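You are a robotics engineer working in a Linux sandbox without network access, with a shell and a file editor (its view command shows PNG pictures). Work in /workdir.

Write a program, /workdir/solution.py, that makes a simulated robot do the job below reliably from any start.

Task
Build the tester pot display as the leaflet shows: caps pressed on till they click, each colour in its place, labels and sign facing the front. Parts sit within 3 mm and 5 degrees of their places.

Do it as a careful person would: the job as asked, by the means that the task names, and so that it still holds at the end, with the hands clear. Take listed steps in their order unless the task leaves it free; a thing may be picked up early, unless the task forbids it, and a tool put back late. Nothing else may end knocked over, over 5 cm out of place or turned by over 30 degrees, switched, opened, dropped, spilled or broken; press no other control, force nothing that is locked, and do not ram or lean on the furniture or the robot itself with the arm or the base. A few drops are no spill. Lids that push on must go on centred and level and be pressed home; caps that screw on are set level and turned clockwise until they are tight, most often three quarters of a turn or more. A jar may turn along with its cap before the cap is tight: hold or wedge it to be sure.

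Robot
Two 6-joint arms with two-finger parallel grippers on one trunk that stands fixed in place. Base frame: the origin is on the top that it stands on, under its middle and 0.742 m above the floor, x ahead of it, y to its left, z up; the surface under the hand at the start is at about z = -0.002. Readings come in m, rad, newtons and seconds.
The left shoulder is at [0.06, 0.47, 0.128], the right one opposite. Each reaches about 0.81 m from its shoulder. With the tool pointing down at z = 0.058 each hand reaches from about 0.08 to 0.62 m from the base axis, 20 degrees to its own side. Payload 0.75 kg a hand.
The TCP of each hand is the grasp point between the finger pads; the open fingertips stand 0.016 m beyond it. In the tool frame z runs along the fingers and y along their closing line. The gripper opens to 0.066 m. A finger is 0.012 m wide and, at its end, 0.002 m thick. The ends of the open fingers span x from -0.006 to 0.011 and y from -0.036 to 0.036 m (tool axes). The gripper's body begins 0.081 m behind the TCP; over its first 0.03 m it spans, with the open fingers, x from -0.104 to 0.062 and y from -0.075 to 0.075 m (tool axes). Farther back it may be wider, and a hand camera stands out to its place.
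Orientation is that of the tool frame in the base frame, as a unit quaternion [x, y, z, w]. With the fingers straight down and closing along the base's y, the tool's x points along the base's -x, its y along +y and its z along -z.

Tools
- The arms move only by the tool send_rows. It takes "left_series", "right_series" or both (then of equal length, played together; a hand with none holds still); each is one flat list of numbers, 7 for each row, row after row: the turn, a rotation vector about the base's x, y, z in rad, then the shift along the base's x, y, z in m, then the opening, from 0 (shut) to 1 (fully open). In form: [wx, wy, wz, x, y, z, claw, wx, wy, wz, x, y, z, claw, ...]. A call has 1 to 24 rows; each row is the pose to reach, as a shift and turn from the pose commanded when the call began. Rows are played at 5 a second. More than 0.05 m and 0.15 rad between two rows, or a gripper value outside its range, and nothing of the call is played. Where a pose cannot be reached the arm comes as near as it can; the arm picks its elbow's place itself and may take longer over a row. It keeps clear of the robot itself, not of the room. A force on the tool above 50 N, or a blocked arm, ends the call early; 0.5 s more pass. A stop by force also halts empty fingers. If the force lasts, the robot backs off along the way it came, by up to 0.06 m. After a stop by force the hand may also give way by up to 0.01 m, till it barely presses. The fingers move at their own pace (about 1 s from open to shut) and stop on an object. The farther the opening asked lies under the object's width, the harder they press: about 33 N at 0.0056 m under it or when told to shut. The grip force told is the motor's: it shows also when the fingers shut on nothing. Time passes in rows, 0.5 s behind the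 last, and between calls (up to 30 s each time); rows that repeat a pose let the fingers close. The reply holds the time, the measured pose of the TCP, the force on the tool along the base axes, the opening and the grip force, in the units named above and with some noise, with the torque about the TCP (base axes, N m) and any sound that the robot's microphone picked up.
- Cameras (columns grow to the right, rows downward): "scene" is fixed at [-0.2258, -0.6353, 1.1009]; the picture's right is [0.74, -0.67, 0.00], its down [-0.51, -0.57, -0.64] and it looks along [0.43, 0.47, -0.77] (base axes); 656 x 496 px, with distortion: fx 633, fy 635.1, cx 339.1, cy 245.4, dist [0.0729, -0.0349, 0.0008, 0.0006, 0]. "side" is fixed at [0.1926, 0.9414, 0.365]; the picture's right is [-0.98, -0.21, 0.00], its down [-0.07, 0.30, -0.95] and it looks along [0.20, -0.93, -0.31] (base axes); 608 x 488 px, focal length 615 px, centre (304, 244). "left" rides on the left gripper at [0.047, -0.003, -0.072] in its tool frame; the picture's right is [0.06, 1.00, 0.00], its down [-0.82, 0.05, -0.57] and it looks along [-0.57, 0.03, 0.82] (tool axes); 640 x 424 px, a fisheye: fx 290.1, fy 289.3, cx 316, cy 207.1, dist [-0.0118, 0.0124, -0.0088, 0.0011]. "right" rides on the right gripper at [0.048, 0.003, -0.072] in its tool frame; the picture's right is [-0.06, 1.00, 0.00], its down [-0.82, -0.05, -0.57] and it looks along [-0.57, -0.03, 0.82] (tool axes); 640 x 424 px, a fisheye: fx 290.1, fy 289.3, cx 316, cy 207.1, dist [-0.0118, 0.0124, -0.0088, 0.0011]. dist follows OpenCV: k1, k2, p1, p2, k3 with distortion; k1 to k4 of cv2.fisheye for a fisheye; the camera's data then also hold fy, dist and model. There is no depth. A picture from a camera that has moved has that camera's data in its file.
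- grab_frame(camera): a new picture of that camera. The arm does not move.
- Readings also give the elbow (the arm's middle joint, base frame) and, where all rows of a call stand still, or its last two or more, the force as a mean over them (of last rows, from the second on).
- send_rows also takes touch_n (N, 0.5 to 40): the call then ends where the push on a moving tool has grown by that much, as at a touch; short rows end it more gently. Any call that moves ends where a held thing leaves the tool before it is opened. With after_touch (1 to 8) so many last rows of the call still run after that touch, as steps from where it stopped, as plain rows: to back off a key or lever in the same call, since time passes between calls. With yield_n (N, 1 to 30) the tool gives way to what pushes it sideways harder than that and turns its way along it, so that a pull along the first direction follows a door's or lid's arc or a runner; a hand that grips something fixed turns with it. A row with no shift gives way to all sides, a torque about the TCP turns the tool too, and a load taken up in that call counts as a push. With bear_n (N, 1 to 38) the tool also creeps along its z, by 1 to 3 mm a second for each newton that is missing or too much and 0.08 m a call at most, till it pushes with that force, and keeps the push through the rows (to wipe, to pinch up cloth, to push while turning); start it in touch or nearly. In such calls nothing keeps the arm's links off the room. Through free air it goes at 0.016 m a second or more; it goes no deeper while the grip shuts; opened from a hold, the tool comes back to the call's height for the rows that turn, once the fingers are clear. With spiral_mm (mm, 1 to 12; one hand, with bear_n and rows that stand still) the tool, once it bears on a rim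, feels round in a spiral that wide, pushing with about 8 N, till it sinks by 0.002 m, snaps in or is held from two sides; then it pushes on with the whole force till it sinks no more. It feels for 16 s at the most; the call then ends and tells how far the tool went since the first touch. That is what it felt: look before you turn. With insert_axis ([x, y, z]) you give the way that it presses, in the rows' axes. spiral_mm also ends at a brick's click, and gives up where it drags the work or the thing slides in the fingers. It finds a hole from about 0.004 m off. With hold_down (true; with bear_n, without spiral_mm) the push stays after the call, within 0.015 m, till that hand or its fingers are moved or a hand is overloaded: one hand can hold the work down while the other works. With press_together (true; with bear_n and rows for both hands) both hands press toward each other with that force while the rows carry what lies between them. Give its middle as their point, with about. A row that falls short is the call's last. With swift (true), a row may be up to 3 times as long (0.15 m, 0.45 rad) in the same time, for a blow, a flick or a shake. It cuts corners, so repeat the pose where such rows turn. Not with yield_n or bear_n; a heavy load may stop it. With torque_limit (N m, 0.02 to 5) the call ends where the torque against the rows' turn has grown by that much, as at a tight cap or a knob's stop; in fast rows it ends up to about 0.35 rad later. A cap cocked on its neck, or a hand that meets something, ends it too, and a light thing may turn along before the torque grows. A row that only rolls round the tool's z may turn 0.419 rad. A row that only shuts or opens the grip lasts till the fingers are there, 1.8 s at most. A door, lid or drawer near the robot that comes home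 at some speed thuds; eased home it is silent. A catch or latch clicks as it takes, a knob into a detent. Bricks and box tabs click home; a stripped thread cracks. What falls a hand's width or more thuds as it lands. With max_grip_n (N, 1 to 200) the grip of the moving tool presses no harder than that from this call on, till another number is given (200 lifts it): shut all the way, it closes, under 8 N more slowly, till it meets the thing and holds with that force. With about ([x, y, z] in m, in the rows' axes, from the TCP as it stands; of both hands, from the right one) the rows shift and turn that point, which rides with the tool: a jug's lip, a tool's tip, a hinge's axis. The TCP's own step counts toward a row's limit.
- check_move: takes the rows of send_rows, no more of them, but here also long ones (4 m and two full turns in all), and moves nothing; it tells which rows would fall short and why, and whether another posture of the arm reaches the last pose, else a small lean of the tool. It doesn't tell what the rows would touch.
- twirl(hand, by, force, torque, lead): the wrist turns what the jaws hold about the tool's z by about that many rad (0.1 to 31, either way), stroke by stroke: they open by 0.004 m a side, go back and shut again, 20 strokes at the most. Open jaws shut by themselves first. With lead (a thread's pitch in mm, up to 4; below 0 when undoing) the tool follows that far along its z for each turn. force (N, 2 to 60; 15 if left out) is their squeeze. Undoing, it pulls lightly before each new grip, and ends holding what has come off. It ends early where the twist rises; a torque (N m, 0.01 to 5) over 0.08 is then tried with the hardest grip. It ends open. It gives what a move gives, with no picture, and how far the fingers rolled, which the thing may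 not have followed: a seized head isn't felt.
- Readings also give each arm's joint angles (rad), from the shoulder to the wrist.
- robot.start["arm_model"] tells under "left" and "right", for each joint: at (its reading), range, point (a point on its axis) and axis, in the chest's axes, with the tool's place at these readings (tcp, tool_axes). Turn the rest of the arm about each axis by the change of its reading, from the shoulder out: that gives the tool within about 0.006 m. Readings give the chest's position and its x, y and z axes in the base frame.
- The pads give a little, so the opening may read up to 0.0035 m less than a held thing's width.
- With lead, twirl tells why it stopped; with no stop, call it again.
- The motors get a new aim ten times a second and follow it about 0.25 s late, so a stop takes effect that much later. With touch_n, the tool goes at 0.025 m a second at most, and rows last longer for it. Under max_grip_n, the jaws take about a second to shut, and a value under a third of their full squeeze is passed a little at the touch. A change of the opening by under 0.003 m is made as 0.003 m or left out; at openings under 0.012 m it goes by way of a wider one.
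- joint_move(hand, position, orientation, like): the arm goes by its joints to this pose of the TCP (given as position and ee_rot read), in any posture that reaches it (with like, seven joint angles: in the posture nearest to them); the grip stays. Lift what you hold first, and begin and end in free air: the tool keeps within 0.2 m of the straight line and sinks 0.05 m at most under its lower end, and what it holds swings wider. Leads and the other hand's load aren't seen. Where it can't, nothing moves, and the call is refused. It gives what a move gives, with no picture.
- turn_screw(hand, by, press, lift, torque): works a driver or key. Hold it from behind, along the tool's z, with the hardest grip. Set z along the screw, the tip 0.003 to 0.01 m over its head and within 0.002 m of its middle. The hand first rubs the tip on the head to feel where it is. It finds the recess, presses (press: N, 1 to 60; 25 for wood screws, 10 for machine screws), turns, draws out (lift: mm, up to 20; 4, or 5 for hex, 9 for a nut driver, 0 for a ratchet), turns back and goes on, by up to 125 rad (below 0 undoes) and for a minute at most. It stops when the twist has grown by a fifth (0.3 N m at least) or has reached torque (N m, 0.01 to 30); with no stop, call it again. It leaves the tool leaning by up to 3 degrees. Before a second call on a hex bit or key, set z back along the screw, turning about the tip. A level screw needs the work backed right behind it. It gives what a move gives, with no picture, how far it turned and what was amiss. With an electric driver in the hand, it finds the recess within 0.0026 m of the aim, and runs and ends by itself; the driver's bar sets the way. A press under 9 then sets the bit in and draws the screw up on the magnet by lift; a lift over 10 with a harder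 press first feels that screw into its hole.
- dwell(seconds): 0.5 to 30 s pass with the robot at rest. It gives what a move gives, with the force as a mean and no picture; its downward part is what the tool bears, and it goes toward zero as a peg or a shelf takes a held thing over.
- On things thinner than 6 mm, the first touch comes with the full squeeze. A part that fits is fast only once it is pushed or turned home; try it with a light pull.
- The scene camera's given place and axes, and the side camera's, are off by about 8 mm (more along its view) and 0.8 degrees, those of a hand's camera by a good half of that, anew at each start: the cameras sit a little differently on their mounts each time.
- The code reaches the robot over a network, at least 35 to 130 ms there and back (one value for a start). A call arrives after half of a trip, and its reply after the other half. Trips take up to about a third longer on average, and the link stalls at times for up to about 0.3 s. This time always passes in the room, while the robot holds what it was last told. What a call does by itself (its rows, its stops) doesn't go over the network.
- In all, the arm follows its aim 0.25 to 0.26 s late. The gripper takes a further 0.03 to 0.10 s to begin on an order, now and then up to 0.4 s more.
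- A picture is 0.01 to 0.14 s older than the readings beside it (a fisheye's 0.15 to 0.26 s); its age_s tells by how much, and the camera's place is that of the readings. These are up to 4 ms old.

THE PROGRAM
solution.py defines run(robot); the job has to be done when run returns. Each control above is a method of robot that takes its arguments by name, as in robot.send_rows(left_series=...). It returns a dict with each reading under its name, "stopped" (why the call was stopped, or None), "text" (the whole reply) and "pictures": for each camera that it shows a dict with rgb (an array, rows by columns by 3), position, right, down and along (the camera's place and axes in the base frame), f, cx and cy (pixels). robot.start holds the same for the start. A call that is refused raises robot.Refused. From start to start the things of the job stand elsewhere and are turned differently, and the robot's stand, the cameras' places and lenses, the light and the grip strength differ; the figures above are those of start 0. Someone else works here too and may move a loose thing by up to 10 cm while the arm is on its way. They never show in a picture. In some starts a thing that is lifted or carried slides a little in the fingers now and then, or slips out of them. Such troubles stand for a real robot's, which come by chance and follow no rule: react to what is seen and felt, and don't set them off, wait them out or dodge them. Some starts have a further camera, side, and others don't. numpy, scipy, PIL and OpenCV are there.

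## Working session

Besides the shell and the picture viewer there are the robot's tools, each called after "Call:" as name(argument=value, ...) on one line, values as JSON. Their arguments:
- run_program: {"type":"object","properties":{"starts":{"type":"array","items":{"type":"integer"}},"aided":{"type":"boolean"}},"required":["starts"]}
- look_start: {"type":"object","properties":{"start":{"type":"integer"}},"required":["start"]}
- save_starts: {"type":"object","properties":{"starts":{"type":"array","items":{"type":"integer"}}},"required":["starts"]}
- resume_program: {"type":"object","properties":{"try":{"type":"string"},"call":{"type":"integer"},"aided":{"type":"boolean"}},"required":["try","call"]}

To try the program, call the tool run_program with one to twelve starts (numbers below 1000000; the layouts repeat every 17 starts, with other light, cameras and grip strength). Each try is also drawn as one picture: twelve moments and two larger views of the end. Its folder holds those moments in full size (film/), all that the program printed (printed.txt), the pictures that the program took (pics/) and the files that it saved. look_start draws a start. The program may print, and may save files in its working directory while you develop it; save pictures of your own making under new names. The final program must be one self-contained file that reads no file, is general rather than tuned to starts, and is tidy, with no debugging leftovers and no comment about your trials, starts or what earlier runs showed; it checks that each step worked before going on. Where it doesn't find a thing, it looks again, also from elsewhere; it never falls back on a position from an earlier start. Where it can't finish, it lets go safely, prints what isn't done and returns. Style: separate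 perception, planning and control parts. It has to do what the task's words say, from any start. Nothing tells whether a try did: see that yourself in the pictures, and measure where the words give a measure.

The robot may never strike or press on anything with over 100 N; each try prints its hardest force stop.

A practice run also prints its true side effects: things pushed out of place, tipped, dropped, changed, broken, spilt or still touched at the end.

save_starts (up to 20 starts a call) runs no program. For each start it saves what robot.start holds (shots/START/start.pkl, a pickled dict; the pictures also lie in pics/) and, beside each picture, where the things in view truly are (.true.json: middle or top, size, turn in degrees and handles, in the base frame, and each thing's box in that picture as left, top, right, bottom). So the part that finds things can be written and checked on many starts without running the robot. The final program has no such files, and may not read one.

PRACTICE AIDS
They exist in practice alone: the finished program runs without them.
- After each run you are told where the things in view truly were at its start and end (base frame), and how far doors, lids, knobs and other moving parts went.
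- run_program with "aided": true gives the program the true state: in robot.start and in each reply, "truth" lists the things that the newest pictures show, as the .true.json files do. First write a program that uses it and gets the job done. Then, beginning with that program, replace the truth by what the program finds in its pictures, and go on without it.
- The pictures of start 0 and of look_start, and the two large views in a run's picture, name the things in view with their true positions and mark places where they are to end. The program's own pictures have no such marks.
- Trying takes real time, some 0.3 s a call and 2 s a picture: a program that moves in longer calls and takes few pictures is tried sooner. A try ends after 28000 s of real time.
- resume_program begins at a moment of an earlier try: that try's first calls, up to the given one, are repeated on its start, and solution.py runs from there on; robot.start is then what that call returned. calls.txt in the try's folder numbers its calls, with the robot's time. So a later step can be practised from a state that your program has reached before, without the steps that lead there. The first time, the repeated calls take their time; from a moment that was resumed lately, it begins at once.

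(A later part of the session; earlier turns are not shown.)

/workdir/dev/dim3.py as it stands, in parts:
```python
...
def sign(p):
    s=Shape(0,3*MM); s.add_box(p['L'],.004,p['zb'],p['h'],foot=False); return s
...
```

```bash
cd /workdir && cat > dev/m048.py <<'EOF'
import numpy as np
# base; 2 short posts; 2 long posts; long shelf; short shelf; arch; sign; 7 pots  (mm, deg), copied from the reply
D={100:"391 46 8 91;386 150 43 0;390 -60 43 0;325 -29 71 0;322 117 71 0;388 45 66 -89;324 43 116 -89;324 43 161 91;324 42 224 91;452 -49 41 92;452 14 41 91;451 78 41 92;450 142 41 91;389 -20 91 91;389 45 91 90;388 108 91 91",
101:"364 39 12 -174;260 26 47 0;469 46 47 0;298 -34 75 0;443 -20 75 0;364 36 70 6;371 -27 120 6;370 -28 165 6;371 -28 228 -174;453 110 45 -174;390 103 45 -174;326 96 45 -174;263 91 45 -174;428 42 95 -174;364 36 95 -175;300 30 95 -175",
102:"322 86 11 -98;311 -17 46 0;341 190 46 0;398 150 74 0;379 5 74 0;325 87 69 82;388 78 119 -98;388 77 164 -98;389 79 227 -98;276 191 44 -98;267 126 44 -99;258 63 44 -97;249 1 44 -98;335 149 94 -100;324 86 94 -98;315 24 94 -98",
103:"247 14 11 95;254 -91 46 0;234 118 46 0;187 -65 74 0;173 81 74 0;244 14 69 95;181 7 119 -85;181 7 164 95;181 6 227 95;317 -76 44 95;310 -12 44 95;304 52 44 96;299 114 44 96;250 -51 94 94;245 14 94 96;238 78 94 96",
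104:"372 -75 9 -12;270 -51 45 0;476 -93 45 0;314 5 72 0;457 -25 72 0;373 -72 67 168;387 -9 117 168;386 -10 162 -12;387 -10 225 -11;265 -115 42 -11;329 -128 42 -12;391 -142 42 -11;454 -154 42 -13;311 -59 92 -11;374 -71 92 -12;438 -85 92 -11",
105:"314 -48 4 -177;210 -57 40 0;420 -47 40 0;390 -112 67 0;245 -119 67 0;315 -52 62 3;318 -116 112 3;317 -115 157 -177;318 -115 220 -177;407 17 37 -179;344 14 37 -175;280 10 37 -178;216 7 37 -177;379 -48 87 -179;316 -51 87 -178;251 -54 87 -179",
106:"391 -112 9 -75;420 -212 45 0;367 -9 45 0;437 -24 72 0;474 -165 72 0;393 -111 67 -75;456 -94 117 -75;456 -95 162 -75;456 -95 225 -76;308 -35 42 -76;323 -96 42 -76;341 -158 42 -74;357 -219 42 -75;378 -49 92 -76;392 -111 92 -75;408 -174 92 -76",
107:"331 -3 4 3;436 7 39 0;226 -6 39 0;254 59 67 0;400 69 67 0;331 1 61 4;327 64 111 -177;326 64 156 -177;327 64 219 4;239 -69 37 3;302 -65 37 3;366 -62 37 4;429 -58 37 3;267 -3 86 2;332 0 86 3;396 5 86 3",
108:"382 34 8 -99;369 -71 44 0;402 136 44 0;437 -49 71 0;460 95 71 0;385 32 66 -99;449 22 116 -99;449 22 161 81;449 22 224 -99;337 138 41 -100;327 76 41 -99;318 12 41 -98;307 -51 41 -99;395 94 91 -99;383 31 91 -99;375 -30 91 -99",
109:"220 61 3 -158;318 98 39 0;124 19 39 0;312 27 66 0;178 -29 66 0;221 58 61 -158;245 0 111 22;245 -1 156 -158;246 -1 219 -158;286 153 36 -159;226 130 36 -158;167 105 36 -158;108 81 36 -157;279 83 86 -158;221 59 86 -159;161 35 86 -158",
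110:"327 40 13 3;222 39 48 0;432 48 48 0;251 104 76 0;397 110 76 0;328 43 71 -178;325 106 121 -177;324 107 166 -178;325 106 229 2;234 -25 46 2;298 -23 46 4;362 -18 46 3;425 -16 46 2;263 39 96 2;328 43 96 2;392 44 96 2",
111:"251 27 9 170;148 43 44 0;355 5 44 0;312 -52 72 0;168 -26 72 0;251 24 67 -10;241 -39 117 170;239 -39 162 -10;239 -40 225 170;357 71 42 170;294 82 42 170;231 93 42 170;168 104 42 169;314 12 92 168;251 22 92 169;189 36 92 169"}
N="sp sp lp lp lshelf sshelf arch sign red orange yellow green teal blue purple".split()
W=np.array([[105,3,35],[105,3,35],[73,67,63],[73,67,63],[0,3,58],[0,67,108],[0,67,153],[0,67,216],[-96,-61,33],[-32,-61,33],[32,-61,33],[96,-61,33],[-64,3,83],[0,3,83],[64,3,83]],float)
for s,t in D.items():
    a=np.array([r.split() for r in t.split(';')],float); b=a[0]; y=np.radians(b[3])
    R=np.array([[np.cos(y),-np.sin(y),0],[np.sin(y),np.cos(y),0],[0,0,1]])
    p=(a[1:,:3]-b[:3])@R; p[:4,0]=abs(p[:4,0]); e=np.linalg.norm(p-W,axis=1)
    d=a[1:,3]-b[3]; ang=np.abs((d+180)%360-180); ang[4:7]=np.abs((d[4:7]+90)%180-90); ang[:4]=0
    print(s,'worst %.1f mm (%s)'%(e.max(),N[e.argmax()]),'worst %.0f deg (%s)'%(ang.max(),N[ang.argmax()]))
EOF
python dev/m048.py
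```

```text
100 worst 2.8 mm (sign) worst 1 deg (red)
101 worst 1.6 mm (green) worst 1 deg (blue)
102 worst 2.4 mm (sign) worst 2 deg (teal)
103 worst 2.3 mm (sign) worst 1 deg (yellow)
104 worst 2.8 mm (purple) worst 1 deg (sign)
105 worst 2.1 mm (sp) worst 2 deg (red)
106 worst 2.6 mm (purple) worst 1 deg (sign)
107 worst 2.3 mm (purple) worst 1 deg (lshelf)
108 worst 3.2 mm (blue) worst 1 deg (red)
109 worst 1.7 mm (teal) worst 1 deg (red)
110 worst 2.7 mm (purple) worst 1 deg (lshelf)
111 worst 2.1 mm (blue) worst 2 deg (teal)
```

```bash
cd /workdir && cat src/80_job.py; grep -n "#" solution.py | grep -v "# ====" | head -60
```

```text
# ======================================================================================
# Control: the job
# ======================================================================================

class Job(Worker):
    """Works through the leaflet, checks each step, and deals with setbacks."""

    # The left camera's tour, which the right one mirrors: x, y and the directions to look in.
    STATIONS = ((0.25, 0.36, (1.2, -0.2, -1.6, -2.8)), (0.43, 0.51, (-1.4, 0.1, 1.6)),
                (0.42, 0.30, (1.5, 0, -1.5, -2.8)), (0.30, 0.08, (-2.8, -1.4, 0, 1.3)), (0.2, 0.22, (-2.9,)))
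    # Views of the base for the calibration: the hand's yaw, tilt and distance.
    BASE_VIEWS = ((0, 0, 0.01), (1.3, 0.3, 0.09), (-1.3, 0.3, 0.09), (0, 0.55, 0.16), (2.5, 0, 0.04), (-2.5, 0, 0.04))
    # A grid over the table, for looking for a lost thing.
    LOOKOUTS = [(x, y) for x in (0.2, 0.48) for y in (-0.45, -0.22, 0.0, 0.22, 0.45)]
    MOST_TRIES = 7

    def __init__(self, robot):
        super().__init__(robot)
        self.steps, self.placed = leaflet_steps(), {}
        self.tries, self.shunned = Counter(), []
        self.base_moved = self.reviewed = False

    # ---- the first look round, from above everything

    def tour(self, arm, tools):
        views = []
        for joints in arm.linkage.solve(np.array(tools)):
            if arm.linkage.allows(joints):
                arm.follow([joints])
                views.append(self.look(arm))
        return views

    def leave(self, arm):
        arm.follow([arm.home])
        arm.parked = True

    def round_the_base(self, arm, centre):
        outward = np.arctan2(*(centre - arm.linkage.shoulder[:2])[::-1])
        for yaw, tilt, distance in self.BASE_VIEWS:
            tools = np.array([shift(*centre) @ turn(2, outward) @ shift(-back) @ turn(2, yaw)
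                              @ hand_pose(0.04 - distance, 0, 0.18, 0, tilt) for back in np.arange(0.05, 0.4, 0.03)])
            yield tools[arm.linkage.allows(arm.linkage.solve(tools)).argmax()]

    def survey(self):
        """Tour the table, calibrate on the base and find the parts. A repeated tour looks in other directions."""
        for arm in self.arms.values():
            arm.relax()
            self.leave(arm)
        views, swerve = [], 0.3 * np.sin(2 * (self.tries[self.survey] - 1))
        for arm in self.arms.values():
            sign = arm.stated.sign
            seen = self.tour(arm, [hand_pose(x, sign * y, 0.22, sign * yaw + swerve, 0.25)
                                   for x, y, yaws in self.STATIONS for yaw in yaws])
            self.leave(arm)
            arm.eye.balance(seen)
            arm.eye.sight_fingers(seen[:5], search=True)
            views += [arm.eye.place(view) for view in seen]
        base = glimpse_base(views)
        if base is None:
            raise Setback("the base was not found")
        for arm in self.arms.values():
            tools = list(self.round_the_base(arm, base[:2, 3]))
            views += self.tour(arm, tools[:-2])
            arm.set_gap(20 * MM)
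            views += self.tour(arm, tools[-2:])
            arm.opening = 1.0
            self.leave(arm)
        self.scene.set_base(calibrate_on_base({side: arm.eye for side, arm in self.arms.items()}, views, base))
        self.scene.take_stock(views)
        self.scene.map_table(views)
        TRACE("stock", [thing.name for thing in self.scene.lost], [pot.name for pot in self.scene.of(POT) if not pot.faced])  #dev
        for thing in list(self.scene.lost):
            if not self.follow_traces(thing, views, WORKSPACE, 0.6):
                self.seek(thing)

    # ---- looking again

    def look_over(self, x, y, half):
        square = lattice((-1, 0, 1), (-1, 0, 1), [0]) * half / MM
        return self.inspect(square + [x, y, self.scene.table + 40 * MM], 0.25, count=3)

    def look_at(self, thing, distance, count, earlier=()):
        points = carry(thing.pose, thing.kind.skin[::3])
        return self.inspect(points, distance + thing.kind.reach, count=count, without=[thing], earlier=earlier)

    def follow_traces(self, thing, views, area, least):
        """Take a close look at the likeliest traces of a lost thing; tells whether it was found."""
        last, tried = thing.pose, []
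        for score, pose in self.scene.traces(thing, views, area):
            middle = carry(pose, thing.kind.middle)
            if score < least * thing.kind.sure or len(tried) == 3:
                break
            if all(np.linalg.norm(middle - each) > 25 * MM for each in tried):
                tried.append(middle)
                self.scene.regain(thing, pose)
                with suppress(Setback):
                    if self.recognise(thing):
                        return True
                self.scene.lose(thing)
                thing.pose = last
        return False

    def recognise(self, thing):
        views = self.look_at(thing, 0.13, 3)
        traces = self.scene.traces(thing, views, Area(*thing.middle[:2], 40 * MM))
        if not traces or traces[0][0] < thing.kind.sure:
            return False
        thing.pose = traces[0][1]
        self.scene.resight_neighbours(thing, views)
        self.scene.note_stand(thing)
        self.scene.tell_ends(thing, views)
        return True

    def seek(self, thing):
        """Look for a lost thing: round where it was last seen, then all over the table."""
        spots, views = self.LOOKOUTS, []
        if thing.pose is not None:
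            last = thing.middle[:2]
            spots = [last] + sorted(spots, key=lambda spot: np.linalg.norm(spot - last))
        for spot in spots:
            with suppress(Setback):
                least = 0.75 if views else 0.45
                views += self.look_over(*spot, 0.1)
                if self.follow_traces(thing, views, Area(*spot, 0.2), least):
                    return
        self.follow_traces(thing, views, WORKSPACE, 0.4)

    def find_label(self, pot):
        views = []
        while not pot.faced and pot.upright:
            if len(views) >= 6:
                raise Missing(pot)
            views = self.look_at(pot, 0.13, 2, views)
            fit, _ = self.scene.resight(pot, views)
            if fit.support < 0.42:
                raise Missing(pot)
            pot.pose = fit.pose
            self.scene.tell_ends(pot, views)
            self.scene.face(pot, views)

    # ---- the leaflet's steps

    def part_for(self, step):
        for thing in [thing for thing in self.scene.lost if thing.name == step.name]:
            self.seek(thing)
        goal = (self.scene.base.pose @ step.seat)[:3, 3]
        loose = [thing for thing in self.scene.loose if thing.name == step.name]
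        if not loose:
            self.tries[step] += 2
            raise Setback(f"the {step.name} was not found")
        return min(loose, key=lambda thing: np.linalg.norm(thing.middle - goal))

    def fetch(self, step):
        """Get a step's part into a hand, held so that it can go to its seat."""
        thing = self.part_for(step)
        for _ in range(5):
            if thing.kind is POT:
                self.find_label(thing)
            plan = self.planner.transfer(thing, self.scene.base.pose @ step.seat, self.shunned)
            if plan is None:
                self.shove(thing)
                thing = self.part_for(step)
                continue
            TRACE("STEP", step.name, plan.side, "%.1f" % plan.cost, "stage" * (plan.stage is not None), "air" * (plan.other_hold is not None), "tilt %.0f" % ((np.pi - lean(plan.hold)) / DEG))  #dev
            arm = self.arms[plan.side]
            self.shunned.append((plan.side, thing.pose @ plan.hold))
            self.pick(arm, thing, plan.hold)
            if plan.stage is None:
                return arm
            if plan.other_hold is None:
                self.set_down(arm, plan.stage)
                continue
            self.hand_over(arm, plan.stage, plan.other_hold)
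            if thing.kind is not POT or thing.faced:
                return self.other(arm)
            self.put_aside(self.other(arm))
        raise Setback(f"the {thing.name} could not be taken the right way")

    def carry_out(self, step):
        arm = next((arm for arm in self.arms.values() if arm.held), None) or self.fetch(step)
        thing, clicks = arm.held, arm.clicks
        thing.seat = self.insert(arm, step)
        thing.pose, self.placed[step] = self.scene.base.pose @ thing.seat, thing
        thing.checked = thing.kind is not POT and (thing.kind is not CAP or arm.clicks > clicks)
        self.confirm([thing], [self.look(arm)], 2.5 * MM)

    def confirm(self, things, views, tolerance):
        """Make sure that parts sit in their places; whatever seems not to gets a second look."""
        for thing, (_, miss) in zip(things, self.scene.sight_seated(things, views)):
            if miss > tolerance:
                pose, miss = self.scene.sight_seated([thing], self.look_at(thing, 0.12, 2))[0]
                if miss > tolerance and self.undo(thing, pose):
                    raise Setback(f"the {thing.name} does not sit right") if np.isfinite(miss) else Missing(thing)

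    def undo(self, thing, pose):
        """Have a part placed anew, unless others rest on it."""
        step = next(step for step, placed in self.placed.items() if placed is thing)
        later = [each.kind for each in self.steps[self.steps.index(step):] if each in self.placed]
        if thing.kind is not POT and (set(later) != {thing.kind} or thing.kind is CAP and thing.checked):
            print(f"The {thing.name} seems to sit a little off its place.")
            return False
        del self.placed[step]
        thing.pose, thing.seat, self.reviewed = pose, None, False
        return True

    def press_home(self, cap):
        self.press_cap(cap)
        if not cap.checked:
            self.confirm([cap], self.look_at(cap, 0.13, 1), 2.5 * MM)
            raise Setback("the cap has not clicked")

    def look_at_labels(self, pots, count):
        out = np.array([[np.sin(angle), -np.cos(angle), 0] for angle in (-LABEL_ANGLE, 0, LABEL_ANGLE)])
        points = np.vstack([carry(pot.pose, (POT_RADIUS + MM) * out + 22 * MM * UP) for pot in pots])
        normals = np.tile(out @ self.scene.base.pose[:3, :3].T, (len(pots), 1))
        return self.inspect(points, 0.14 + 0.01 * len(pots), normals, count)

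    def check_labels(self, pots):
        """Look at some pots from the front, more closely where in doubt, and have those turned whose labels are off."""
        views = self.look_at_labels(pots, 3)
        self.confirm(pots, views, 3 * MM)
        for pot in pots:
            limit = (2.5 + 0.7 * self.tries[pot]) * DEG
            turned, doubt = self.scene.label_turn(pot, views)
            if abs(turned) > limit or doubt > 0.65 * DEG:
                turned, doubt = self.scene.label_turn(pot, views + self.look_at_labels([pot], 2))
            if np.isinf(doubt):
                turned, doubt = self.scene.label_turn(pot, self.look_at(pot, 0.12, 3, views))
            if np.isinf(doubt):
                print(f"The label of the {pot.name} pot could not be checked.")
            pot.checked = True
            if abs(turned) > limit:
                self.tries[pot] += 1
                self.undo(pot, pot.pose @ turn(2, turned))

    def review(self):
        """A last look at the whole display."""
        things = list(self.placed.values())
        points = np.array([carry(thing.pose, thing.kind.middle + [0, -23 * MM, 0]) for thing in things])
        front = np.tile(-self.scene.base.pose[:3, 1], (len(points), 1))
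        self.confirm(things, self.inspect(points, 0.26, front, count=3), 4 * MM)
        self.reviewed = True

    # ---- the order of work

    def next_task(self):
        """What has to be done next, as a method and its arguments; None once all is done."""
        step = next((step for step in self.steps if step not in self.placed), None)
        caps, pots = ([thing for thing in self.placed.values() if thing.kind is kind and not thing.checked]
                      for kind in (CAP, POT))
        if self.scene.base is None:
            return self.survey,
        if self.base_moved:
            return self.find_base,
        if caps:
            return self.press_home, caps[0]
        if pots and (step is None or step.kind is not POT and not self.tries[step]):
            return self.check_labels, tuple(pot for pot in pots if abs(pot.seat[2, 3] - pots[0].seat[2, 3]) < MM)
        if step:
            return self.carry_out, step
        return None if self.reviewed else (self.review,)

    def find_base(self):
        self.scene.find_display(self.look_over(*self.scene.base.pose[:2, 3], 0.15))
        self.base_moved = False

    def lose_track(self, thing):
        """A thing that went astray may have knocked the pots that are in place, so they are checked anew."""
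        self.scene.lose(thing)
        for pot in self.scene.of(POT):
            pot.checked = False

    def recover(self, setback):
        """After a setback, note what is no longer where it was, and free the hands unless they can go on."""
        missing = getattr(setback, "thing", None)
        self.base_moved |= missing is not None and missing is self.scene.base
        if missing is not None and missing is not self.scene.base and not missing.held:
            self.lose_track(missing)
        for arm in self.arms.values():
            arm.relax()
            if arm.held:
                arm.set_gap(0)
                if not arm.grips(arm.held):
                    self.lose_track(arm.held)
                    arm.held = None
                elif isinstance(setback, Awkward) or not (self.base_moved or arm.held.kind is SIGN):
                    self.put_aside(arm)

    def put_aside(self, arm):
        self.set_down(arm, self.planner.place_aside(arm.side))

    def build(self):
        """Do task after task, until all are done or one has failed too often."""
        while task := self.next_task():
            self.scene.base is None or SNAPSHOT(self)  #dev
            self.tries[task[-1]] += 1
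            if self.tries[task[-1]] > self.MOST_TRIES:
                return
            try:
                task[0](*task[1:])
                self.shunned.clear()
            except (Setback, ValueError) as setback:  # numpy raises ValueError where a measurement is degenerate
                print(f"Setback: {setback}.")
                TRACE("SETBACK", setback)  #dev
                with suppress(Setback):
                    self.recover(setback)

    def finish(self):
        """Let go of anything still held, clear the hands, and tell what is not done."""
        for arm in self.arms.values():
            for action in (self.put_aside, self.put_aside, self.put_down):
                with suppress(Setback):
                    if arm.held:
                        action(arm)
            with suppress(Setback):
                self.park(arm)
        undone = [f"place the {step.name}" for step in self.steps if step not in self.placed]
        undone += [f"check the {thing.name}" for thing in self.placed.values() if not thing.checked]
        print("Not done: " + ", ".join(undone) + "." if undone else "The display is built.")


def run(robot):
    job = Job(robot)
    job = RESTORE(job)  #dev
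    try:
        job.build()
    finally:
        job.finish()
32:# Geometry
356:# The kit and the hand (each thing's frame lies in the middle of its underside; -y is its front)
623:# Perception: pictures and edge fits
889:# Perception: finding things
1041:# Perception: calibration of the arms and their cameras
1224:# Perception: what is where
1348:    # ---- the first look round
1434:    # ---- keeping track
1512:    # ---- the display
1581:    # ---- in the fingers
1612:# Planning: the leaflet's steps
1687:# Planning: the hand's room and the ways to hold each kind of thing
1766:# Planning: grasps, staging places, viewpoints and paths
1800:    # ---- how good a posture is
1845:    # ---- getting a thing from where it is to where it belongs
2042:    # ---- looking
2073:    # ---- moving
2108:# Control: one arm
2129:    # ---- what the arm reports
2161:    # ---- commands
2203:    # ---- friction
2225:    # ---- long moves
2265:    # ---- short moves
2310:# Control: looking, picking and placing
2331:    # ---- moving
2361:    # ---- picking
2435:    # ---- placing
2531:# Control: the job
2537:    # The left camera's tour, which the right one mirrors: x, y and the directions to look in.
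2540:    # Views of the base for the calibration: the hand's yaw, tilt and distance.
2542:    # A grid over the table, for looking for a lost thing.
2552:    # ---- the first look round, from above everything
2604:    # ---- looking again
2669:    # ---- the leaflet's steps
2771:    # ---- the order of work
2828:            except (Setback, ValueError) as setback:  # numpy raises ValueError where a measurement is degenerate
```

```bash
cd /workdir && cat >> dev/m048.py <<'EOF'
print()
np.set_printoptions(precision=1,suppress=True,linewidth=200)
E=[];G=[]
for s,t in D.items():
    a=np.array([r.split() for r in t.split(';')],float); b=a[0]; y=np.radians(b[3])
    R=np.array([[np.cos(y),-np.sin(y)],[np.sin(y),np.cos(y)]])
    p=(a[:,:2]-b[:2])@R; w=np.vstack([[0,0],W[:,:2]]); w[1:5,0]*=np.sign(p[1:5,0])
    # frame from the base, the four posts and both shelves: averages the rounding out
    k=slice(0,7); A=np.zeros((14,3)); A[0::2,0]=1; A[1::2,1]=1; A[0::2,2]=-w[k,1]; A[1::2,2]=w[k,0]
    x=np.linalg.lstsq(A,(p-w)[k].ravel(),rcond=None)[0]
    e=p-w-x[:2]-x[2]*np.c_[-w[:,1],w[:,0]]; E.append(e); G.append(e@R.T)
    print(s,np.linalg.norm(e,axis=1))
E=np.array(E);G=np.array(G)
print(['base']+N); print('mean base frame',E.mean(0).T); print('mean robot frame',G.mean(0).T); print('rms',np.sqrt((E**2).sum(2).mean(0)))
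EOF
python dev/m048.py | tail -20; sed -n 356,376p solution.py; sed -n 2435,2530p solution.py
```

```text
111 worst 2.1 mm (blue) worst 2 deg (teal)

100 [0.8 0.3 0.1 0.4 0.4 0.2 0.8 0.8 1.8 1.9 0.7 0.5 0.4 1.1 1.2 1.8]
101 [0.3 0.2 0.4 0.4 0.4 0.5 0.6 0.8 0.7 1.1 0.1 1.  0.4 0.5 0.5 0.7]
102 [0.9 0.6 1.3 0.8 0.6 0.6 0.8 0.9 1.5 1.  1.2 0.9 0.9 1.2 1.3 1.7]
103 [0.  0.2 0.2 0.3 0.8 0.3 0.9 0.9 1.8 0.3 0.8 0.8 1.4 1.  1.  0.6]
104 [0.4 0.2 0.4 0.5 0.9 0.2 1.2 0.5 1.2 1.1 0.5 0.8 0.3 0.7 1.6 2.4]
105 [0.9 0.3 0.5 0.7 0.2 0.4 0.4 1.  0.7 0.6 0.5 0.7 0.7 0.8 1.5 0.8]
106 [0.6 0.4 0.1 0.1 0.1 0.7 0.7 0.7 0.7 1.1 0.6 1.2 1.3 0.7 1.6 2.3]
107 [0.4 0.2 0.4 0.6 0.3 0.7 0.2 1.  0.2 0.7 1.3 1.1 2.  0.7 1.1 1.3]
108 [0.9 0.2 0.4 0.5 0.3 0.8 0.8 0.8 0.8 0.5 1.7 1.3 1.1 1.9 2.9 0.6]
109 [0.3 0.2 0.5 0.7 0.6 0.4 0.8 0.3 0.8 1.2 0.3 0.5 0.3 1.2 0.6 1.1]
110 [0.3 0.5 0.5 0.5 0.4 0.8 1.1 0.4 1.1 0.  0.7 1.6 1.1 1.3 0.8 2. ]
111 [0.9 0.4 0.5 0.2 0.2 0.4 1.  1.  1.4 1.1 0.7 0.4 0.3 0.7 2.  0.9]
['base', 'sp', 'sp', 'lp', 'lp', 'lshelf', 'sshelf', 'arch', 'sign', 'red', 'orange', 'yellow', 'green', 'teal', 'blue', 'purple']
mean base frame [[ 0.2 -0.1 -0.1 -0.   0.   0.2 -0.2  0.1 -0.2  0.  -0.1 -0.  -0.6  0.2  0.3  0.3]
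 [-0.1  0.1  0.3 -0.2  0.   0.  -0.2 -0.1  0.   0.2  0.   0.5  0.2  0.1 -0.4 -0.7]]
mean robot frame [[-0.2  0.   0.2 -0.3 -0.1 -0.   0.4 -0.2  0.4 -0.2 -0.2  0.  -0.  -0.   0.   0.2]
 [ 0.   0.  -0.   0.1  0.  -0.  -0.1 -0.3 -0.5  0.2  0.1 -0.1  0.1 -0.5 -0.2  0.1]]
rms [0.6 0.3 0.5 0.5 0.5 0.5 0.8 0.8 1.2 1.  0.9 0.9 1.  1.1 1.5 1.5]
# The kit and the hand (each thing's frame lies in the middle of its underside; -y is its front)
# ======================================================================================

BASE_SIZE = (270 * MM, 186 * MM, 26 * MM)
RECESS_RADIUS, SOCKET_RADIUS = 22.1 * MM, 10.35 * MM
SOCKET_DEPTH, RECESS_DEPTH, SLOT_DEPTH = 16 * MM, 6 * MM, 12 * MM
PITCH, FRONT_ROW = 64 * MM, -61 * MM
SHORT_SOCKET, LONG_SOCKET = (105 * MM, 3 * MM), (73 * MM, 67 * MM)
POT_RADIUS, POT_HEIGHT = 20.3 * MM, 52 * MM
LABEL_ANGLE, LABEL_HEIGHTS = 65 * DEG, (9 * MM, 36 * MM)
POST_RADIUS, PEG_RADIUS = 10 * MM, 5 * MM
POST_SIZES = {"short post": (56 * MM, 77 * MM), "long post": (106 * MM, 132 * MM)}
CAP_RADIUS, CAP_HEIGHT = 9.45 * MM, 19 * MM
SHELF_WIDTH, SHELF_THICKNESS = 54 * MM, 10 * MM
SHELF_SIZES = {"long shelf": (3, SHORT_SOCKET[0]), "short shelf": (2, LONG_SOCKET[0])}
ARCH_WIDTH, ARCH_HEIGHT = 18.8 * MM, 80 * MM
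SIGN_SIZE, SWATCHES = (152 * MM, 4 * MM, 70 * MM), np.arange(-4, 5) * 15.2 * MM
RACK_HEIGHT, RACK_HOLES = 21 * MM, np.array([-90, -30, 30, 90]) * MM


def row_of(count):
    # ---- placing

    def post_spotter(self, seat):
        """A hand sees the arch or the sign that it holds edge on, so the other's camera watches from the front."""
        points = carry(seat, lattice((-75, -45, 45, 75), [-12], (-10, 30, 70)))
        with suppress(Setback):
            side, joints = self.planner.viewpoint(points, 0.19, np.tile(-seat[:3, 1], (len(points), 1)))
            self.go(self.arms[side], joints, FULL_GAP)

    def aim_at(self, arm, step):
        """Where the seat is, as the camera that rides with the held part sees it."""
        views = self.watch(arm)
        seats = [self.scene.sight_seat(step, [view], arm.held.solids) for view in views]
        self.spotter_error = seats[0] @ invert(seats[-1])
        self.check_hold(arm, views)
        return seats[0]

    def insert(self, arm, step):
        """Set the held part into its seat and let go; gives which of the seat's like poses it took."""
        def above(height):
            return step.way_in(seat, step.depth + height, arm.linkage.shoulder) @ way_round @ arm.hold

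        seat = self.scene.base.pose @ step.seat
        way_round = invert(seat) @ self.planner.placing(arm.side, arm.held, arm.hold, seat @ step.rest)
        self.travel(arm, arm.linkage.solve(above(25 * MM)))
        if step.kind in (ARCH, SIGN) and step.support != "table":
            self.post_spotter(seat)
        seat = self.aim_at(arm, step)
        for x, y in np.array(self.PROBES) * step.play:
            arm.line_to(above(10 * MM), 0.04)
            seat = self.aim_at(arm, step)
            if self.lower(arm, step, seat @ shift(x, y), way_round) or step.support == "table":
                self.let_go(arm)
                return step.seat @ way_round
            arm.line_to(shift(z=16 * MM) @ arm.tool, 0.04)
        raise Setback(f"the {step.name} does not go into its place")

    def lower(self, arm, step, seat, way_round):
        """Go down in short strokes, pushing a little harder where the part stalls; tells whether it went in."""
        def height():
            return carry(invert(seat) @ arm.held.pose @ invert(way_round), step.feet)[:, 2]

        def stroke(level, free):
            hold = way_round @ arm.hold
            here, there = (step.way_in(seat, each, arm.linkage.shoulder) @ hold for each in (height().mean(), level))
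            arm.creep(there, carry(invert(hold), step.feet), free, here)

        for clearance in (6 * MM, 2.5 * MM):
            stroke(step.depth + clearance, True)
        stalls = 0
        while height().mean() > 0.8 * MM and stalls < step.pushes:
            before = height().mean()
            stroke(max(before - 3.5 * MM, -MM) - stalls * 2 * MM, False)
            stalls += before - height().mean() < 1.3 * MM
            if stalls and height().mean() < 2.5 * MM:
                break
        self.check_hold(arm, self.watch(arm))
        return height().max() < step.drop

    def let_go(self, arm):
        thing = arm.held
        arm.relax()
        arm.held, thing.held = None, False
        arm.set_gap(GRIPS[thing.kind].narrow_gap)
        self.back_off(arm)

    def set_down(self, arm, place):
        thing, base = arm.held, self.scene.base.pose
        spot = shift(*place[:2, 3], self.scene.table) @ turn(2, heading(place))
        depth = 0.0 if place[2, 3] - self.scene.table < 2.5 * MM or lean(place) > 6 * DEG else SOCKET_DEPTH
        step = Step(thing.name, thing.kind, invert(base) @ spot, "table", depth, invert(spot) @ place)
        thing.pose = rolled_level(thing.kind, base @ self.insert(arm, step))

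    def put_down(self, arm):
        """Lower the held thing right where it is until something bears it, and let go."""
        while carry(arm.held.pose, arm.held.kind.skin)[:, 2].min() > self.scene.table + MM:
            height = arm.tool[2, 3]
            arm.creep(shift(z=-5 * MM) @ arm.tool, PADS[None], free=False)
            if height - arm.tool[2, 3] < 1.5 * MM:
                break
        self.let_go(arm)

    def press_cap(self, cap):
        """Press on a cap with the shut fingertips, until it clicks."""
        side, hold, tip = self.planner.pressing(cap)
        arm = self.arms[side]
        self.travel(arm, arm.linkage.solve(shift(z=25 * MM) @ cap.pose @ hold), 0.0)
        pose = self.scene.sight_seated([cap], [self.look(arm)])[0][0]
        arm.line_to(shift(z=10 * MM) @ pose @ hold)
        for height in (7 * MM, 4 * MM, 0.5 * MM):
            arm.creep(shift(z=height) @ pose @ hold, tip[None], free=height > 2 * MM)
        cap.checked = arm.bear_down(tip, carry(pose @ hold, tip), 38)
        arm.line_to(shift(z=Planner.RISE) @ arm.tool)


# ======================================================================================
```

```bash
cd /workdir; head -c 700 shots/1000/pics/*scene*.true.json; echo; cat runs/048_start108/pics/$(ls runs/048_start108/pics | grep json | sort -n | tail -1); echo; ls runs/048_start108/pics | grep png | sort -n | tr '\n' ' ' | tail -c 1500; echo; sed -n 1512,1610p solution.py
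```

```text
{"time_s": 0.0, "things": [{"name": "display base", "centre": [0.354, -0.161, 0.007], "size": [0.27, 0.186, 0.026], "yaw": -161.0, "tilt": 0, "foot_top_z": [-0.006, 0.02], "box": [268, 219, 383, 322]}, {"name": "short post", "centre": [0.569, -0.519, 0.032], "size": [0.02, 0.02, 0.077], "yaw": 19.0, "tilt": 0, "foot_top_z": [-0.006, 0.071], "box": [469, 317, 481, 338]}, {"name": "short post", "centre": [0.577, -0.564, 0.032], "size": [0.02, 0.02, 0.077], "yaw": 139.0, "tilt": 0, "foot_top_z": [-0.006, 0.071], "box": [483, 329, 495, 350]}, {"name": "long post", "centre": [0.387, -0.525, 0.065], "size": [0.02, 0.02, 0.132], "yaw": -78.0, "tilt": 0, "foot_top_z": [-0.001, 0.131], "box": [412, 3
{"position": [0.3227, 0.2589, 0.1769], "right": [0.9528, 0.2994, -0.0504], "down": [0.0649, -0.0386, 0.9971], "along": [0.2967, -0.9533, -0.0562], "f": 290.1, "cx": 316.0, "cy": 207.1, "fy": 289.3, "dist": [-0.0118, 0.0124, -0.0088, 0.0011], "model": "fisheye", "age_s": 0.169}
eft.png 391_left.png 395_left.png 399_left.png 409_left.png 413_left.png 421_left.png 427_left.png 437_left.png 444_left.png 450_right.png 454_right.png 463_right.png 467_right.png 478_right.png 484_right.png 490_left.png 495_left.png 503_left.png 507_left.png 518_left.png 524_left.png 532_right.png 536_right.png 546_right.png 550_right.png 559_right.png 565_right.png 572_left.png 590_right.png 594_right.png 602_right.png 606_right.png 615_right.png 622_right.png 626_right.png 649_left.png 653_left.png 663_left.png 667_left.png 674_left.png 680_left.png 684_left.png 688_left.png 697_left.png 702_left.png 708_left.png 714_left.png 719_left.png 723_left.png 731_left.png 735_left.png 742_left.png 748_left.png 752_left.png 756_left.png 760_left.png 767_right.png 771_right.png 781_right.png 785_right.png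 794_right.png 800_right.png 805_right.png 809_right.png 818_right.png 822_right.png 831_right.png 837_right.png 841_right.png 845_right.png 854_right.png 858_right.png 870_right.png 876_right.png 882_left.png 886_left.png 894_left.png 898_left.png 904_left.png 910_left.png 916_left.png 920_left.png 930_left.png 934_left.png 940_left.png 946_left.png 951_left.png 955_left.png 962_right.png 968_left.png 972_left.png 983_left.png 985_right.png 989_left.png 991_right.png 999_left.png 1001_right.png 1007_left.png 1015_right.png 1019_right.png 1029_right.png 1031_left.png 1035_right.png 1037_left.png 1048_right.png 1050_left.png 1056_right.png 1062_left.png 1069_right.png 1075_left.png 
    # ---- the display

    def fit_display(self, pose, views, near=(0, 0, 0), load=Solids()):
        """Fit the base, with the parts that stand firm on it, above all near one of its points."""
        shape, others = Shape(), self.solids(*self.seated) + load
        for thing in self.seated:
            if thing.kind is POT:
                others += POT.shape.solids.at(pose @ thing.seat)
            else:
                shape.add_shape(thing.kind.shape, thing.seat)
        return fit_pose(shape, pose, views, freedom(1.5, 1.5, 1, 0.3, 0.3, 0.7), others, (12, 6, 3, 2),
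                        frame=pose @ shift(*near))

    def sight_display(self, views, near, load=Solids()):
        """The base's pose as these pictures show it."""
        fit = self.fit_display(self.base.pose, views, near, load)
        if fit.refuted:
            raise Missing(self.base)
        if fit.spread()[:2].max() < 0.5 * MM:
            self.move_display(fit.pose)
        return fit.pose

    def move_display(self, pose):
        level = shift(*pose[:2, 3], self.table) @ turn(2, heading(pose))
        for thing in self.seated:
            thing.pose = level @ thing.seat

    def sight_seat(self, step, views, load):
        """Where a step's seat is. The posts have some play, so a part that they carry is fitted by itself."""
        if step.support == "table":
            return self.base.pose @ step.seat
        base = self.sight_display(views, step.seat[:3, 3], load)
        support = next(thing for thing in self.seated if thing.name == step.support)
        if support is self.base:
            return base @ step.seat
        fit = fit_pose(support.kind.shape, base @ support.seat, views, freedom(1, 1, 0.5, 0.2, 0.2, 0.4),
                       self.solids(support) + load, frame=base @ step.seat)
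        return fit.pose @ invert(support.seat) @ step.seat

    def find_display(self, views):
        """Find the base anew, after it was moved."""
        area, others = Area(*self.base.pose[:2, 3], 0.13), self.solids(*self.seated)
        poses = [self.base.pose] + [fit.pose for _, fit in self.candidates(BASE, views, area, others, 6)]
        fit = max((self.fit_display(pose, views) for pose in poses), key=lambda each: each.support)
        if fit.refuted:
            raise Missing(self.base)
        self.move_display(fit.pose)

    def sight_seated(self, things, views):
        """For seated things: the pose at which each is seen, and how far that is off its seat (infinite if unseen)."""
        base, sightings = self.sight_display(views, np.mean([thing.seat[:3, 3] for thing in things], 0)), []
        for thing in things:
            kind, seat = thing.kind, base @ thing.seat
            fit = fit_pose(kind.shape, seat, views, freedom(1, 1, 1, 1.5, 1.5, 1), self.solids(thing), (12, 6, 3, 2))
            pose = unspun(kind, fit.pose, seat)
            miss = np.linalg.norm(carry(pose, kind.skin) - carry(seat, kind.skin), axis=1).max()
            sightings.append((pose, np.inf if fit.refuted else miss))
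        return sightings

    def label_turn(self, pot, views):
        """How far a seated pot's label is turned from the front, and how unsure that is (infinitely, if unseen)."""
        others = self.solids(pot)
        pose = unspun(POT, fit_pose(POT.shape, pot.pose, views, self.IN_PLACE, others).pose, pot.pose)
        angle = read_label(replace(pot, pose=pose), views, others)
        if angle is None:
            return 0.0, np.inf
        fit = fit_pose(LABELLED_POT, pose @ turn(2, angle), views, self.IN_PLACE, others, (4, 2))
        return heading(invert(self.base.pose) @ fit.pose), np.sqrt(fit.covariance[5, 5])

    # ---- in the fingers

    def sight_held(self, thing, hold, view, front=None):
        """The pose of a thing in the fingers: near its hold (the tool's pose in its frame), unless it has slid."""
        shape, pose, pads = thing.kind.shape, view.tool @ invert(hold), view.tool @ shift(*PADS)
        x, z, swing = grid((12 * MM, 2 * MM), (12 * MM, 2 * MM), (16 * DEG, 2 * DEG))
        trials = pads @ shift(x, 0, z) @ turn(1, swing) @ invert(pads) @ pose
        starts = pose, trials[edge_scores(shape, trials, [front or view], 3, samples=80).argmax()]
        if thing.kind is SIGN:
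            return self.sight_held_sign(starts, pads, view, front)
        leeways = freedom(1.5, 0.3, 1, 0.5, 2, 0.7), freedom(5, 0.3, 5, 0.5, 8, 1)
        views, others = ([view, front], self.solids()) if front else ([view], None)
        kept, moved = (fit_pose(shape, start, views, leeway, others, expected=pose, frame=pads, wobble=Eye.STEADY / 2)
                       for start, leeway in zip(starts, leeways))
        slid = moved.support - kept.support > max(0.03, 0.38 - moved.support / 2)
        return unspun(thing.kind, (moved if slid else kept).pose, pose)

    def sight_held_sign(self, starts, pads, view, front):
        """Seen edge on, the sign shows only where its plane is; a slide within that plane shows from the front."""
        pose, pitch = starts[0], SWATCHES[1] - SWATCHES[0]
        if front:
            in_plane = freedom(5, 0.01, 5, 0.01, 8, 0.01)
            fits = [fit_pose(SIGN.shape, start @ shift(x), [front], in_plane, self.solids(), expected=pose, frame=pads)
                    for x in (0, -pitch, pitch) for start in starts]
            pose = max(fits, key=lambda fit: credit(SIGN, fit, [front], self.solids())).pose
        fit = fit_pose(SIGN.shape, pose, [view], freedom(0.01, 0.2, 0.01, 0.2, 0.01, 0.3), reaches=(3, 2), frame=pads,
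                       wobble=Eye.STEADY / 2)
        return fit.pose
```

```bash
cd /workdir && sed -n 623,888p solution.py; cat dev/load.py
```

```text
# Perception: pictures and edge fits
# ======================================================================================

class Lens:
    """The fisheye of a hand camera."""

    FIELD = 62 * DEG

    def __init__(self, picture):
        self.focal = np.array([picture["f"], picture.get("fy", picture["f"])])
        self.centre = np.array([picture["cx"], picture["cy"]])
        self.distortion = np.array(picture["dist"], float)[:4]
        self.height, self.width = picture["rgb"].shape[:2]
        self.rays = self.ray(np.dstack(np.meshgrid(np.arange(self.width), np.arange(self.height))))
        self.rays = self.rays.astype(np.float32)

    def _stretch(self, angle):
        square, (a, b, c, d) = np.minimum(angle * angle, 2.5), self.distortion.tolist()
        return 1 + square * (a + square * (b + square * (c + square * d)))

    def project(self, points):
        across = np.sqrt(points[..., 0] ** 2 + points[..., 1] ** 2) + 1e-9
        angle = np.arctan2(across, points[..., 2])
        scale = angle * self._stretch(angle) / across
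        return points[..., :2] * scale[..., None] * self.focal.astype(points.dtype) + self.centre.astype(points.dtype)

    def ray(self, pixels):
        flat = (pixels - self.centre) / self.focal
        angle = radius = np.linalg.norm(flat, axis=-1, keepdims=True) + 1e-9
        for _ in range(5):
            angle = radius / self._stretch(angle)
        return np.concatenate([flat / radius * np.sin(angle), np.cos(angle)], -1)

    def covered(self, corners, margin):
        """Pixels behind the convex hull of some points of the camera's frame."""
        corners = unit(corners)
        front = unit(corners.mean(0))
        right = unit(np.cross([0, 1, 0], front))
        flat = corners @ np.c_[right, np.cross(front, right)] / np.maximum(corners @ front, 0.02)[:, None]
        hull = corners[cv2.convexHull(flat.astype(np.float32), returnPoints=False)[:, 0]]
        walls = unit(np.cross(hull, np.roll(hull, 1, 0)))
        walls *= np.sign(walls @ front)[:, None]
        inside = (self.rays[::2, ::2] @ walls.T.astype(np.float32)).min(-1) > -margin
        return cv2.resize(inside.astype(np.uint8), (self.width, self.height)) > 0


def sample(image, pixels, outside=0):
    """Values of an image at an array of pixel places."""
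    flat = np.asarray(pixels, np.float32).reshape(-1, 2)
    count = len(flat)
    rows = np.resize(flat, (count // 1024 + 1, 1024, 2)) if count else np.zeros((1, 1024, 2), np.float32)
    values = cv2.remap(image, rows, None, cv2.INTER_LINEAR, borderValue=outside)
    return values.reshape((-1,) + image.shape[2:])[:count].reshape(np.shape(pixels)[:-1] + image.shape[2:])


@dataclass(eq=False)
class View:
    """One picture of a hand camera, with the arm's state at that moment."""
    side: str
    lens: Lens
    rgb: np.ndarray
    read_joints: np.ndarray
    gap: float
    pose: np.ndarray = None
    tool: np.ndarray = None
    clear: np.ndarray = None
    white: np.ndarray = None
    table: np.ndarray = None
    screens: Solids = field(default_factory=Solids)
    edge_fields: dict = field(default_factory=dict)

    @property
    def eye(self):
        return self.pose[:3, 3]

    @cached_property
    def backdrop(self):
        """The picture without its small things."""
        return cv2.medianBlur(self.rgb, 61)

    def project(self, points):
        pose = self.pose.astype(points.dtype)
        return self.lens.project((points - pose[:3, 3]) @ pose[:3, :3])

    def colours(self, points):
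        """The colours seen at some points, as shares of white."""
        return sample(self.rgb, self.project(points)) / self.white

    def shows(self, points, others=None):
        """Which points are in the picture, with nothing in front of them."""
        seen = sample(self.clear, self.project(points)) > 254
        screens = self.screens if others is None else self.screens + others
        seen[seen] = ~screens.hide(self.eye, points[seen])
        return seen


class EdgeEvidence:
    """Where a picture has edges close to those of a shape at a given pose."""

    CHOICES = 3

    def __init__(self, shape, pose, view, others, reach):
        points, pieces, darker = shape.outline(carry(invert(pose), view.eye))
        seen = view.shows(carry(pose, points), others)
        points, pieces, darker = points[seen], pieces[seen], darker[seen]
        moved = view.project(carry(pose, points + 1e-4 * np.r_[np.zeros((1, 3)), np.eye(3)][:, None]))
        self.pixels, slopes = moved[0], (moved[1:] - moved[0]) / 1e-4
        along = np.einsum("nk,kni->ni", pieces, slopes)
        self.normals = unit(along)[:, ::-1] * [1, -1]
        pull = np.einsum("kni,ni->nk", slopes, self.normals)
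        self.jacobian = np.c_[pull, np.cross(points, pull)]
        self.weights = np.minimum(np.linalg.norm(along, axis=1) / 4, 1)
        self.offsets, self.strengths = self._search(view, np.sign((pull * darker).sum(1)), reach)

    def _search(self, view, darker, reach):
        steps = np.arange(-reach - 2, reach + 2.1, 0.5)
        lines = self.pixels[:, None] + steps[:, None] * self.normals[:, None]
        beside = 1.2 * (self.normals[:, ::-1] * [1, -1])[:, None]
        profile = sum(sample(view.rgb, lines + k * beside).astype(np.float32) for k in (-1, 0, 1)) / 3
        profile = (profile[:, :-2] + profile[:, 1:-1] + profile[:, 2:]) / 3
        change = profile[:, 4:] - profile[:, :-4]
        grey = change.mean(-1)
        size = np.sqrt(grey ** 2 + 1.5 * ((change - grey[..., None]) ** 2).sum(-1))
        size = np.where(darker[:, None] * grey > 0, 0.15 * size, size)
        usable = sample(view.clear, lines[:, 4:-4]) > 254
        before, peak, after = size[:, :-2], size[:, 1:-1], size[:, 2:]
        floor = 2.5 + 0.035 * profile[:, 3:-3].mean(-1)
        strength = np.where((peak >= before) & (peak > after) & usable, peak ** 2 / (peak ** 2 + floor ** 2), 0)
        strength *= np.sqrt(peak / (peak.max(1, keepdims=True, initial=0) + 1e-6))
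        place = steps[4:-4] + 0.25 * (before - after) / np.minimum(before - 2 * peak + after, -1e-6)
        best = np.argsort(-strength, 1)[:, :self.CHOICES]
        strength = np.take_along_axis(strength, best, 1)
        return np.where(strength > 0, np.take_along_axis(place, best, 1), 0), strength

    def match(self, twist, spread):
        """For each sample, how far the likeliest edge lies from it and how much that counts."""
        misses = self.offsets - (self.jacobian @ twist)[:, None]
        trust = self.strengths / (1 + (misses / spread) ** 2) ** 2
        rows, best = np.arange(len(misses)), trust.argmax(1)
        return misses[rows, best], trust[rows, best] * self.weights

    def equations(self, twist, spread, wobble):
        """Normal equations of the pose, loosened by how much the camera's own pose may wobble."""
        misses, trust = self.match(twist, spread)
        weighted = self.jacobian.T * trust / max(0.5 * spread, 0.7) ** 2
        matrix = weighted @ self.jacobian
        loosen = np.linalg.inv(np.eye(6) + matrix * wobble ** 2)
        return loosen @ matrix, loosen @ (weighted @ misses)


@dataclass
class Fit:
    """A fitted pose. `amount` counts the edge samples in view, and `support` is the share of them that were found."""
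    pose: np.ndarray
    information: np.ndarray
    support: float
    amount: float

    @property
    def refuted(self):
        """Whether edges that should show clearly are not there."""
        return self.support < 0.4 * (self.amount - 8) / (self.amount + 3)

    @property
    def covariance(self):
        return np.linalg.inv(self.information + np.eye(6))

    def spread(self, point=(0, 0, 0)):
        """Uncertainty of a point of the thing, along the thing's axes."""
        lever = np.c_[np.eye(3), np.cross(np.eye(3), point).T]
        return np.sqrt(np.diag(lever @ self.covariance @ lever.T))


def freedom(x, y, z, about_x, about_y, about_z):
    """How far a pose may be off, in millimetres and degrees."""
    return np.array([x * MM, y * MM, z * MM, about_x * DEG, about_y * DEG, about_z * DEG])


def fit_pose(shape, pose, views, leeway, others=None, reaches=(8, 4, 2), expected=None, frame=None,
             wobble=freedom(0.25, 0.25, 0.25, 0.1, 0.1, 0.1)):
    """Move a shape onto the edges in some pictures.

    `leeway` tells how far it may be from the expected pose, along the axes of `frame`
    (by default its own). `reaches` are the distances in pixels over which edges are sought, round by round.
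    """
    expected = pose if expected is None else expected
    frame = expected if frame is None else frame
    for reach in reaches:
        evidence = [EdgeEvidence(shape, pose, view, others, reach) for view in views]
        evidence = [each for each in evidence if len(each.weights) > 3]
        local = invert(frame) @ pose
        adjoint = np.kron(np.eye(2), local[:3, :3])
        adjoint[:3, 3:] = np.cross(local[:3, 3], local[:3, :3].T).T
        prior = adjoint / leeway[:, None]
        strayed = to_twist(invert(frame) @ pose @ invert(expected) @ frame) / leeway
        twist, information = np.zeros(6), np.zeros((6, 6))
        for spread in np.geomspace(reach, max(0.4 * reach, 1.2), 5):
            terms = [each.equations(twist, spread, wobble) for each in evidence]
            information = sum((matrix for matrix, _ in terms), np.zeros((6, 6)))
            pull = sum(vector for _, vector in terms) - prior.T @ (strayed + prior @ twist)
            twist = twist + np.linalg.solve(information + prior.T @ prior, pull)
        pose = pose @ from_twist(twist)
    amount = sum(each.weights.sum() for each in evidence)
    found = sum(each.match(twist, 2.0)[1].sum() for each in evidence)
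    return Fit(pose, (information + information.T) / 2, found / (amount + 3), amount)


def edge_field(view, blur):
    """Edge directions as doubled angles, weighted by how clear each edge is, and blurred."""
    if blur not in view.edge_fields:
        red, green, blue = cv2.split(cv2.GaussianBlur(view.rgb.astype(np.float32), (0, 0), 0.9))
        grey = (red + green + blue) / 3
        xx = yy = xy = 0
        for channel in (grey, 1.2 * (red - grey), 1.2 * (green - grey), 1.2 * (blue - grey)):
            dx, dy = (cv2.Sobel(channel, cv2.CV_32F, a, b, scale=0.25) for a, b in ((1, 0), (0, 1)))
            xx, yy, xy = xx + dx * dx, yy + dy * dy, xy + dx * dy
        energy = xx + yy
        ridge = energy / (cv2.dilate(energy, np.ones((5, 5))) + 1e-6)
        scale = ridge * (view.clear > 0) / (energy + (2.5 + 0.035 * grey) ** 2)
        blurred = cv2.GaussianBlur(cv2.merge([(xx - yy) * scale, 2 * xy * scale]), (0, 0), blur)
        view.edge_fields[blur] = np.uint8(np.clip(blurred * max(1.3, 0.8 * blur) * 100 + 128.5, 0, 255))
    return view.edge_fields[blur]


def edge_agreement(view, blur, start, end):
    """How well the picture's edges run along short pieces between pixels, and how much each piece counts."""
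    dx, dy = np.moveaxis(end - start, -1, 0)
    square = dx * dx + dy * dy + 1e-9
    value = (sample(edge_field(view, blur), start) - np.float32(128)) / 100
    weight = np.minimum(np.sqrt(square), 1.5) * (sample(view.clear, start) > 254)
    return weight * (value[..., 0] * (dy * dy - dx * dx) - 2 * value[..., 1] * dx * dy) / square, weight


def edge_scores(shape, poses, views, blur, round_thing=False, samples=40):
    """How well the edges of a shape agree with the pictures, for many poses at once."""
    found, possible = np.zeros(len(poses)), np.zeros(len(poses))
    spread = np.r_[shape.edges[:, 0], shape.flanks[:, :3]]
    middle = spread.mean(0)
    centres, sight = carry(poses, middle[None])[:, 0], 0.5 + np.ptp(spread)
    for view in views:
        pixels = view.project(centres)
        index = np.flatnonzero((np.abs(pixels - view.lens.centre) < view.lens.centre + 30).all(1)
                               & (np.linalg.norm(centres - view.eye, axis=1) < sight))
        if not len(index):
            continue
        placed = poses[index]
        eyes = np.einsum("nij,ni->nj", placed[:, :3, :3], view.eye - centres[index])
        if round_thing:
            placed = placed @ turn(2, np.arctan2(eyes[:, 1], eyes[:, 0]))
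            eyes = np.c_[np.hypot(eyes[:, 0], eyes[:, 1]), 0 * index, eyes[:, 2]]
        groups = np.round(unit(eyes) * 3.5) @ [1, 16, 256]
        placed = (invert(view.pose) @ placed).astype(np.float32)
        for group in np.unique(groups):
            members = np.flatnonzero(groups == group)
            points, pieces, _ = shape.outline(middle + np.median(eyes[members], 0))
            pick = np.unique(np.linspace(0, len(points) - 1, samples).astype(int))[:len(points)]
            ends = np.r_[points[pick], points[pick] + 0.3 * pieces[pick]].astype(np.float32)
            for chunk in np.array_split(members, len(members) // 3000 + 1):
                pixels = view.lens.project(carry(placed[chunk], ends))
                agreement, weight = edge_agreement(view, blur, *np.split(pixels, 2, axis=1))
                found[index[chunk]] += agreement.sum(1)
                possible[index[chunk]] += weight.sum(1)
    return found / (possible + 0.4 * samples)


# ======================================================================================
"""exec the src parts into one namespace (as the built file would be)"""
import glob
def load(ns,skip=()):
    ns['DBG']=[]; ns['TRACE']=lambda *a,**k:None
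    for f in sorted(glob.glob('/workdir/src/*.py')):
        if not any(s in f for s in skip): exec(compile(open(f).read(),f,'exec'),ns)
```

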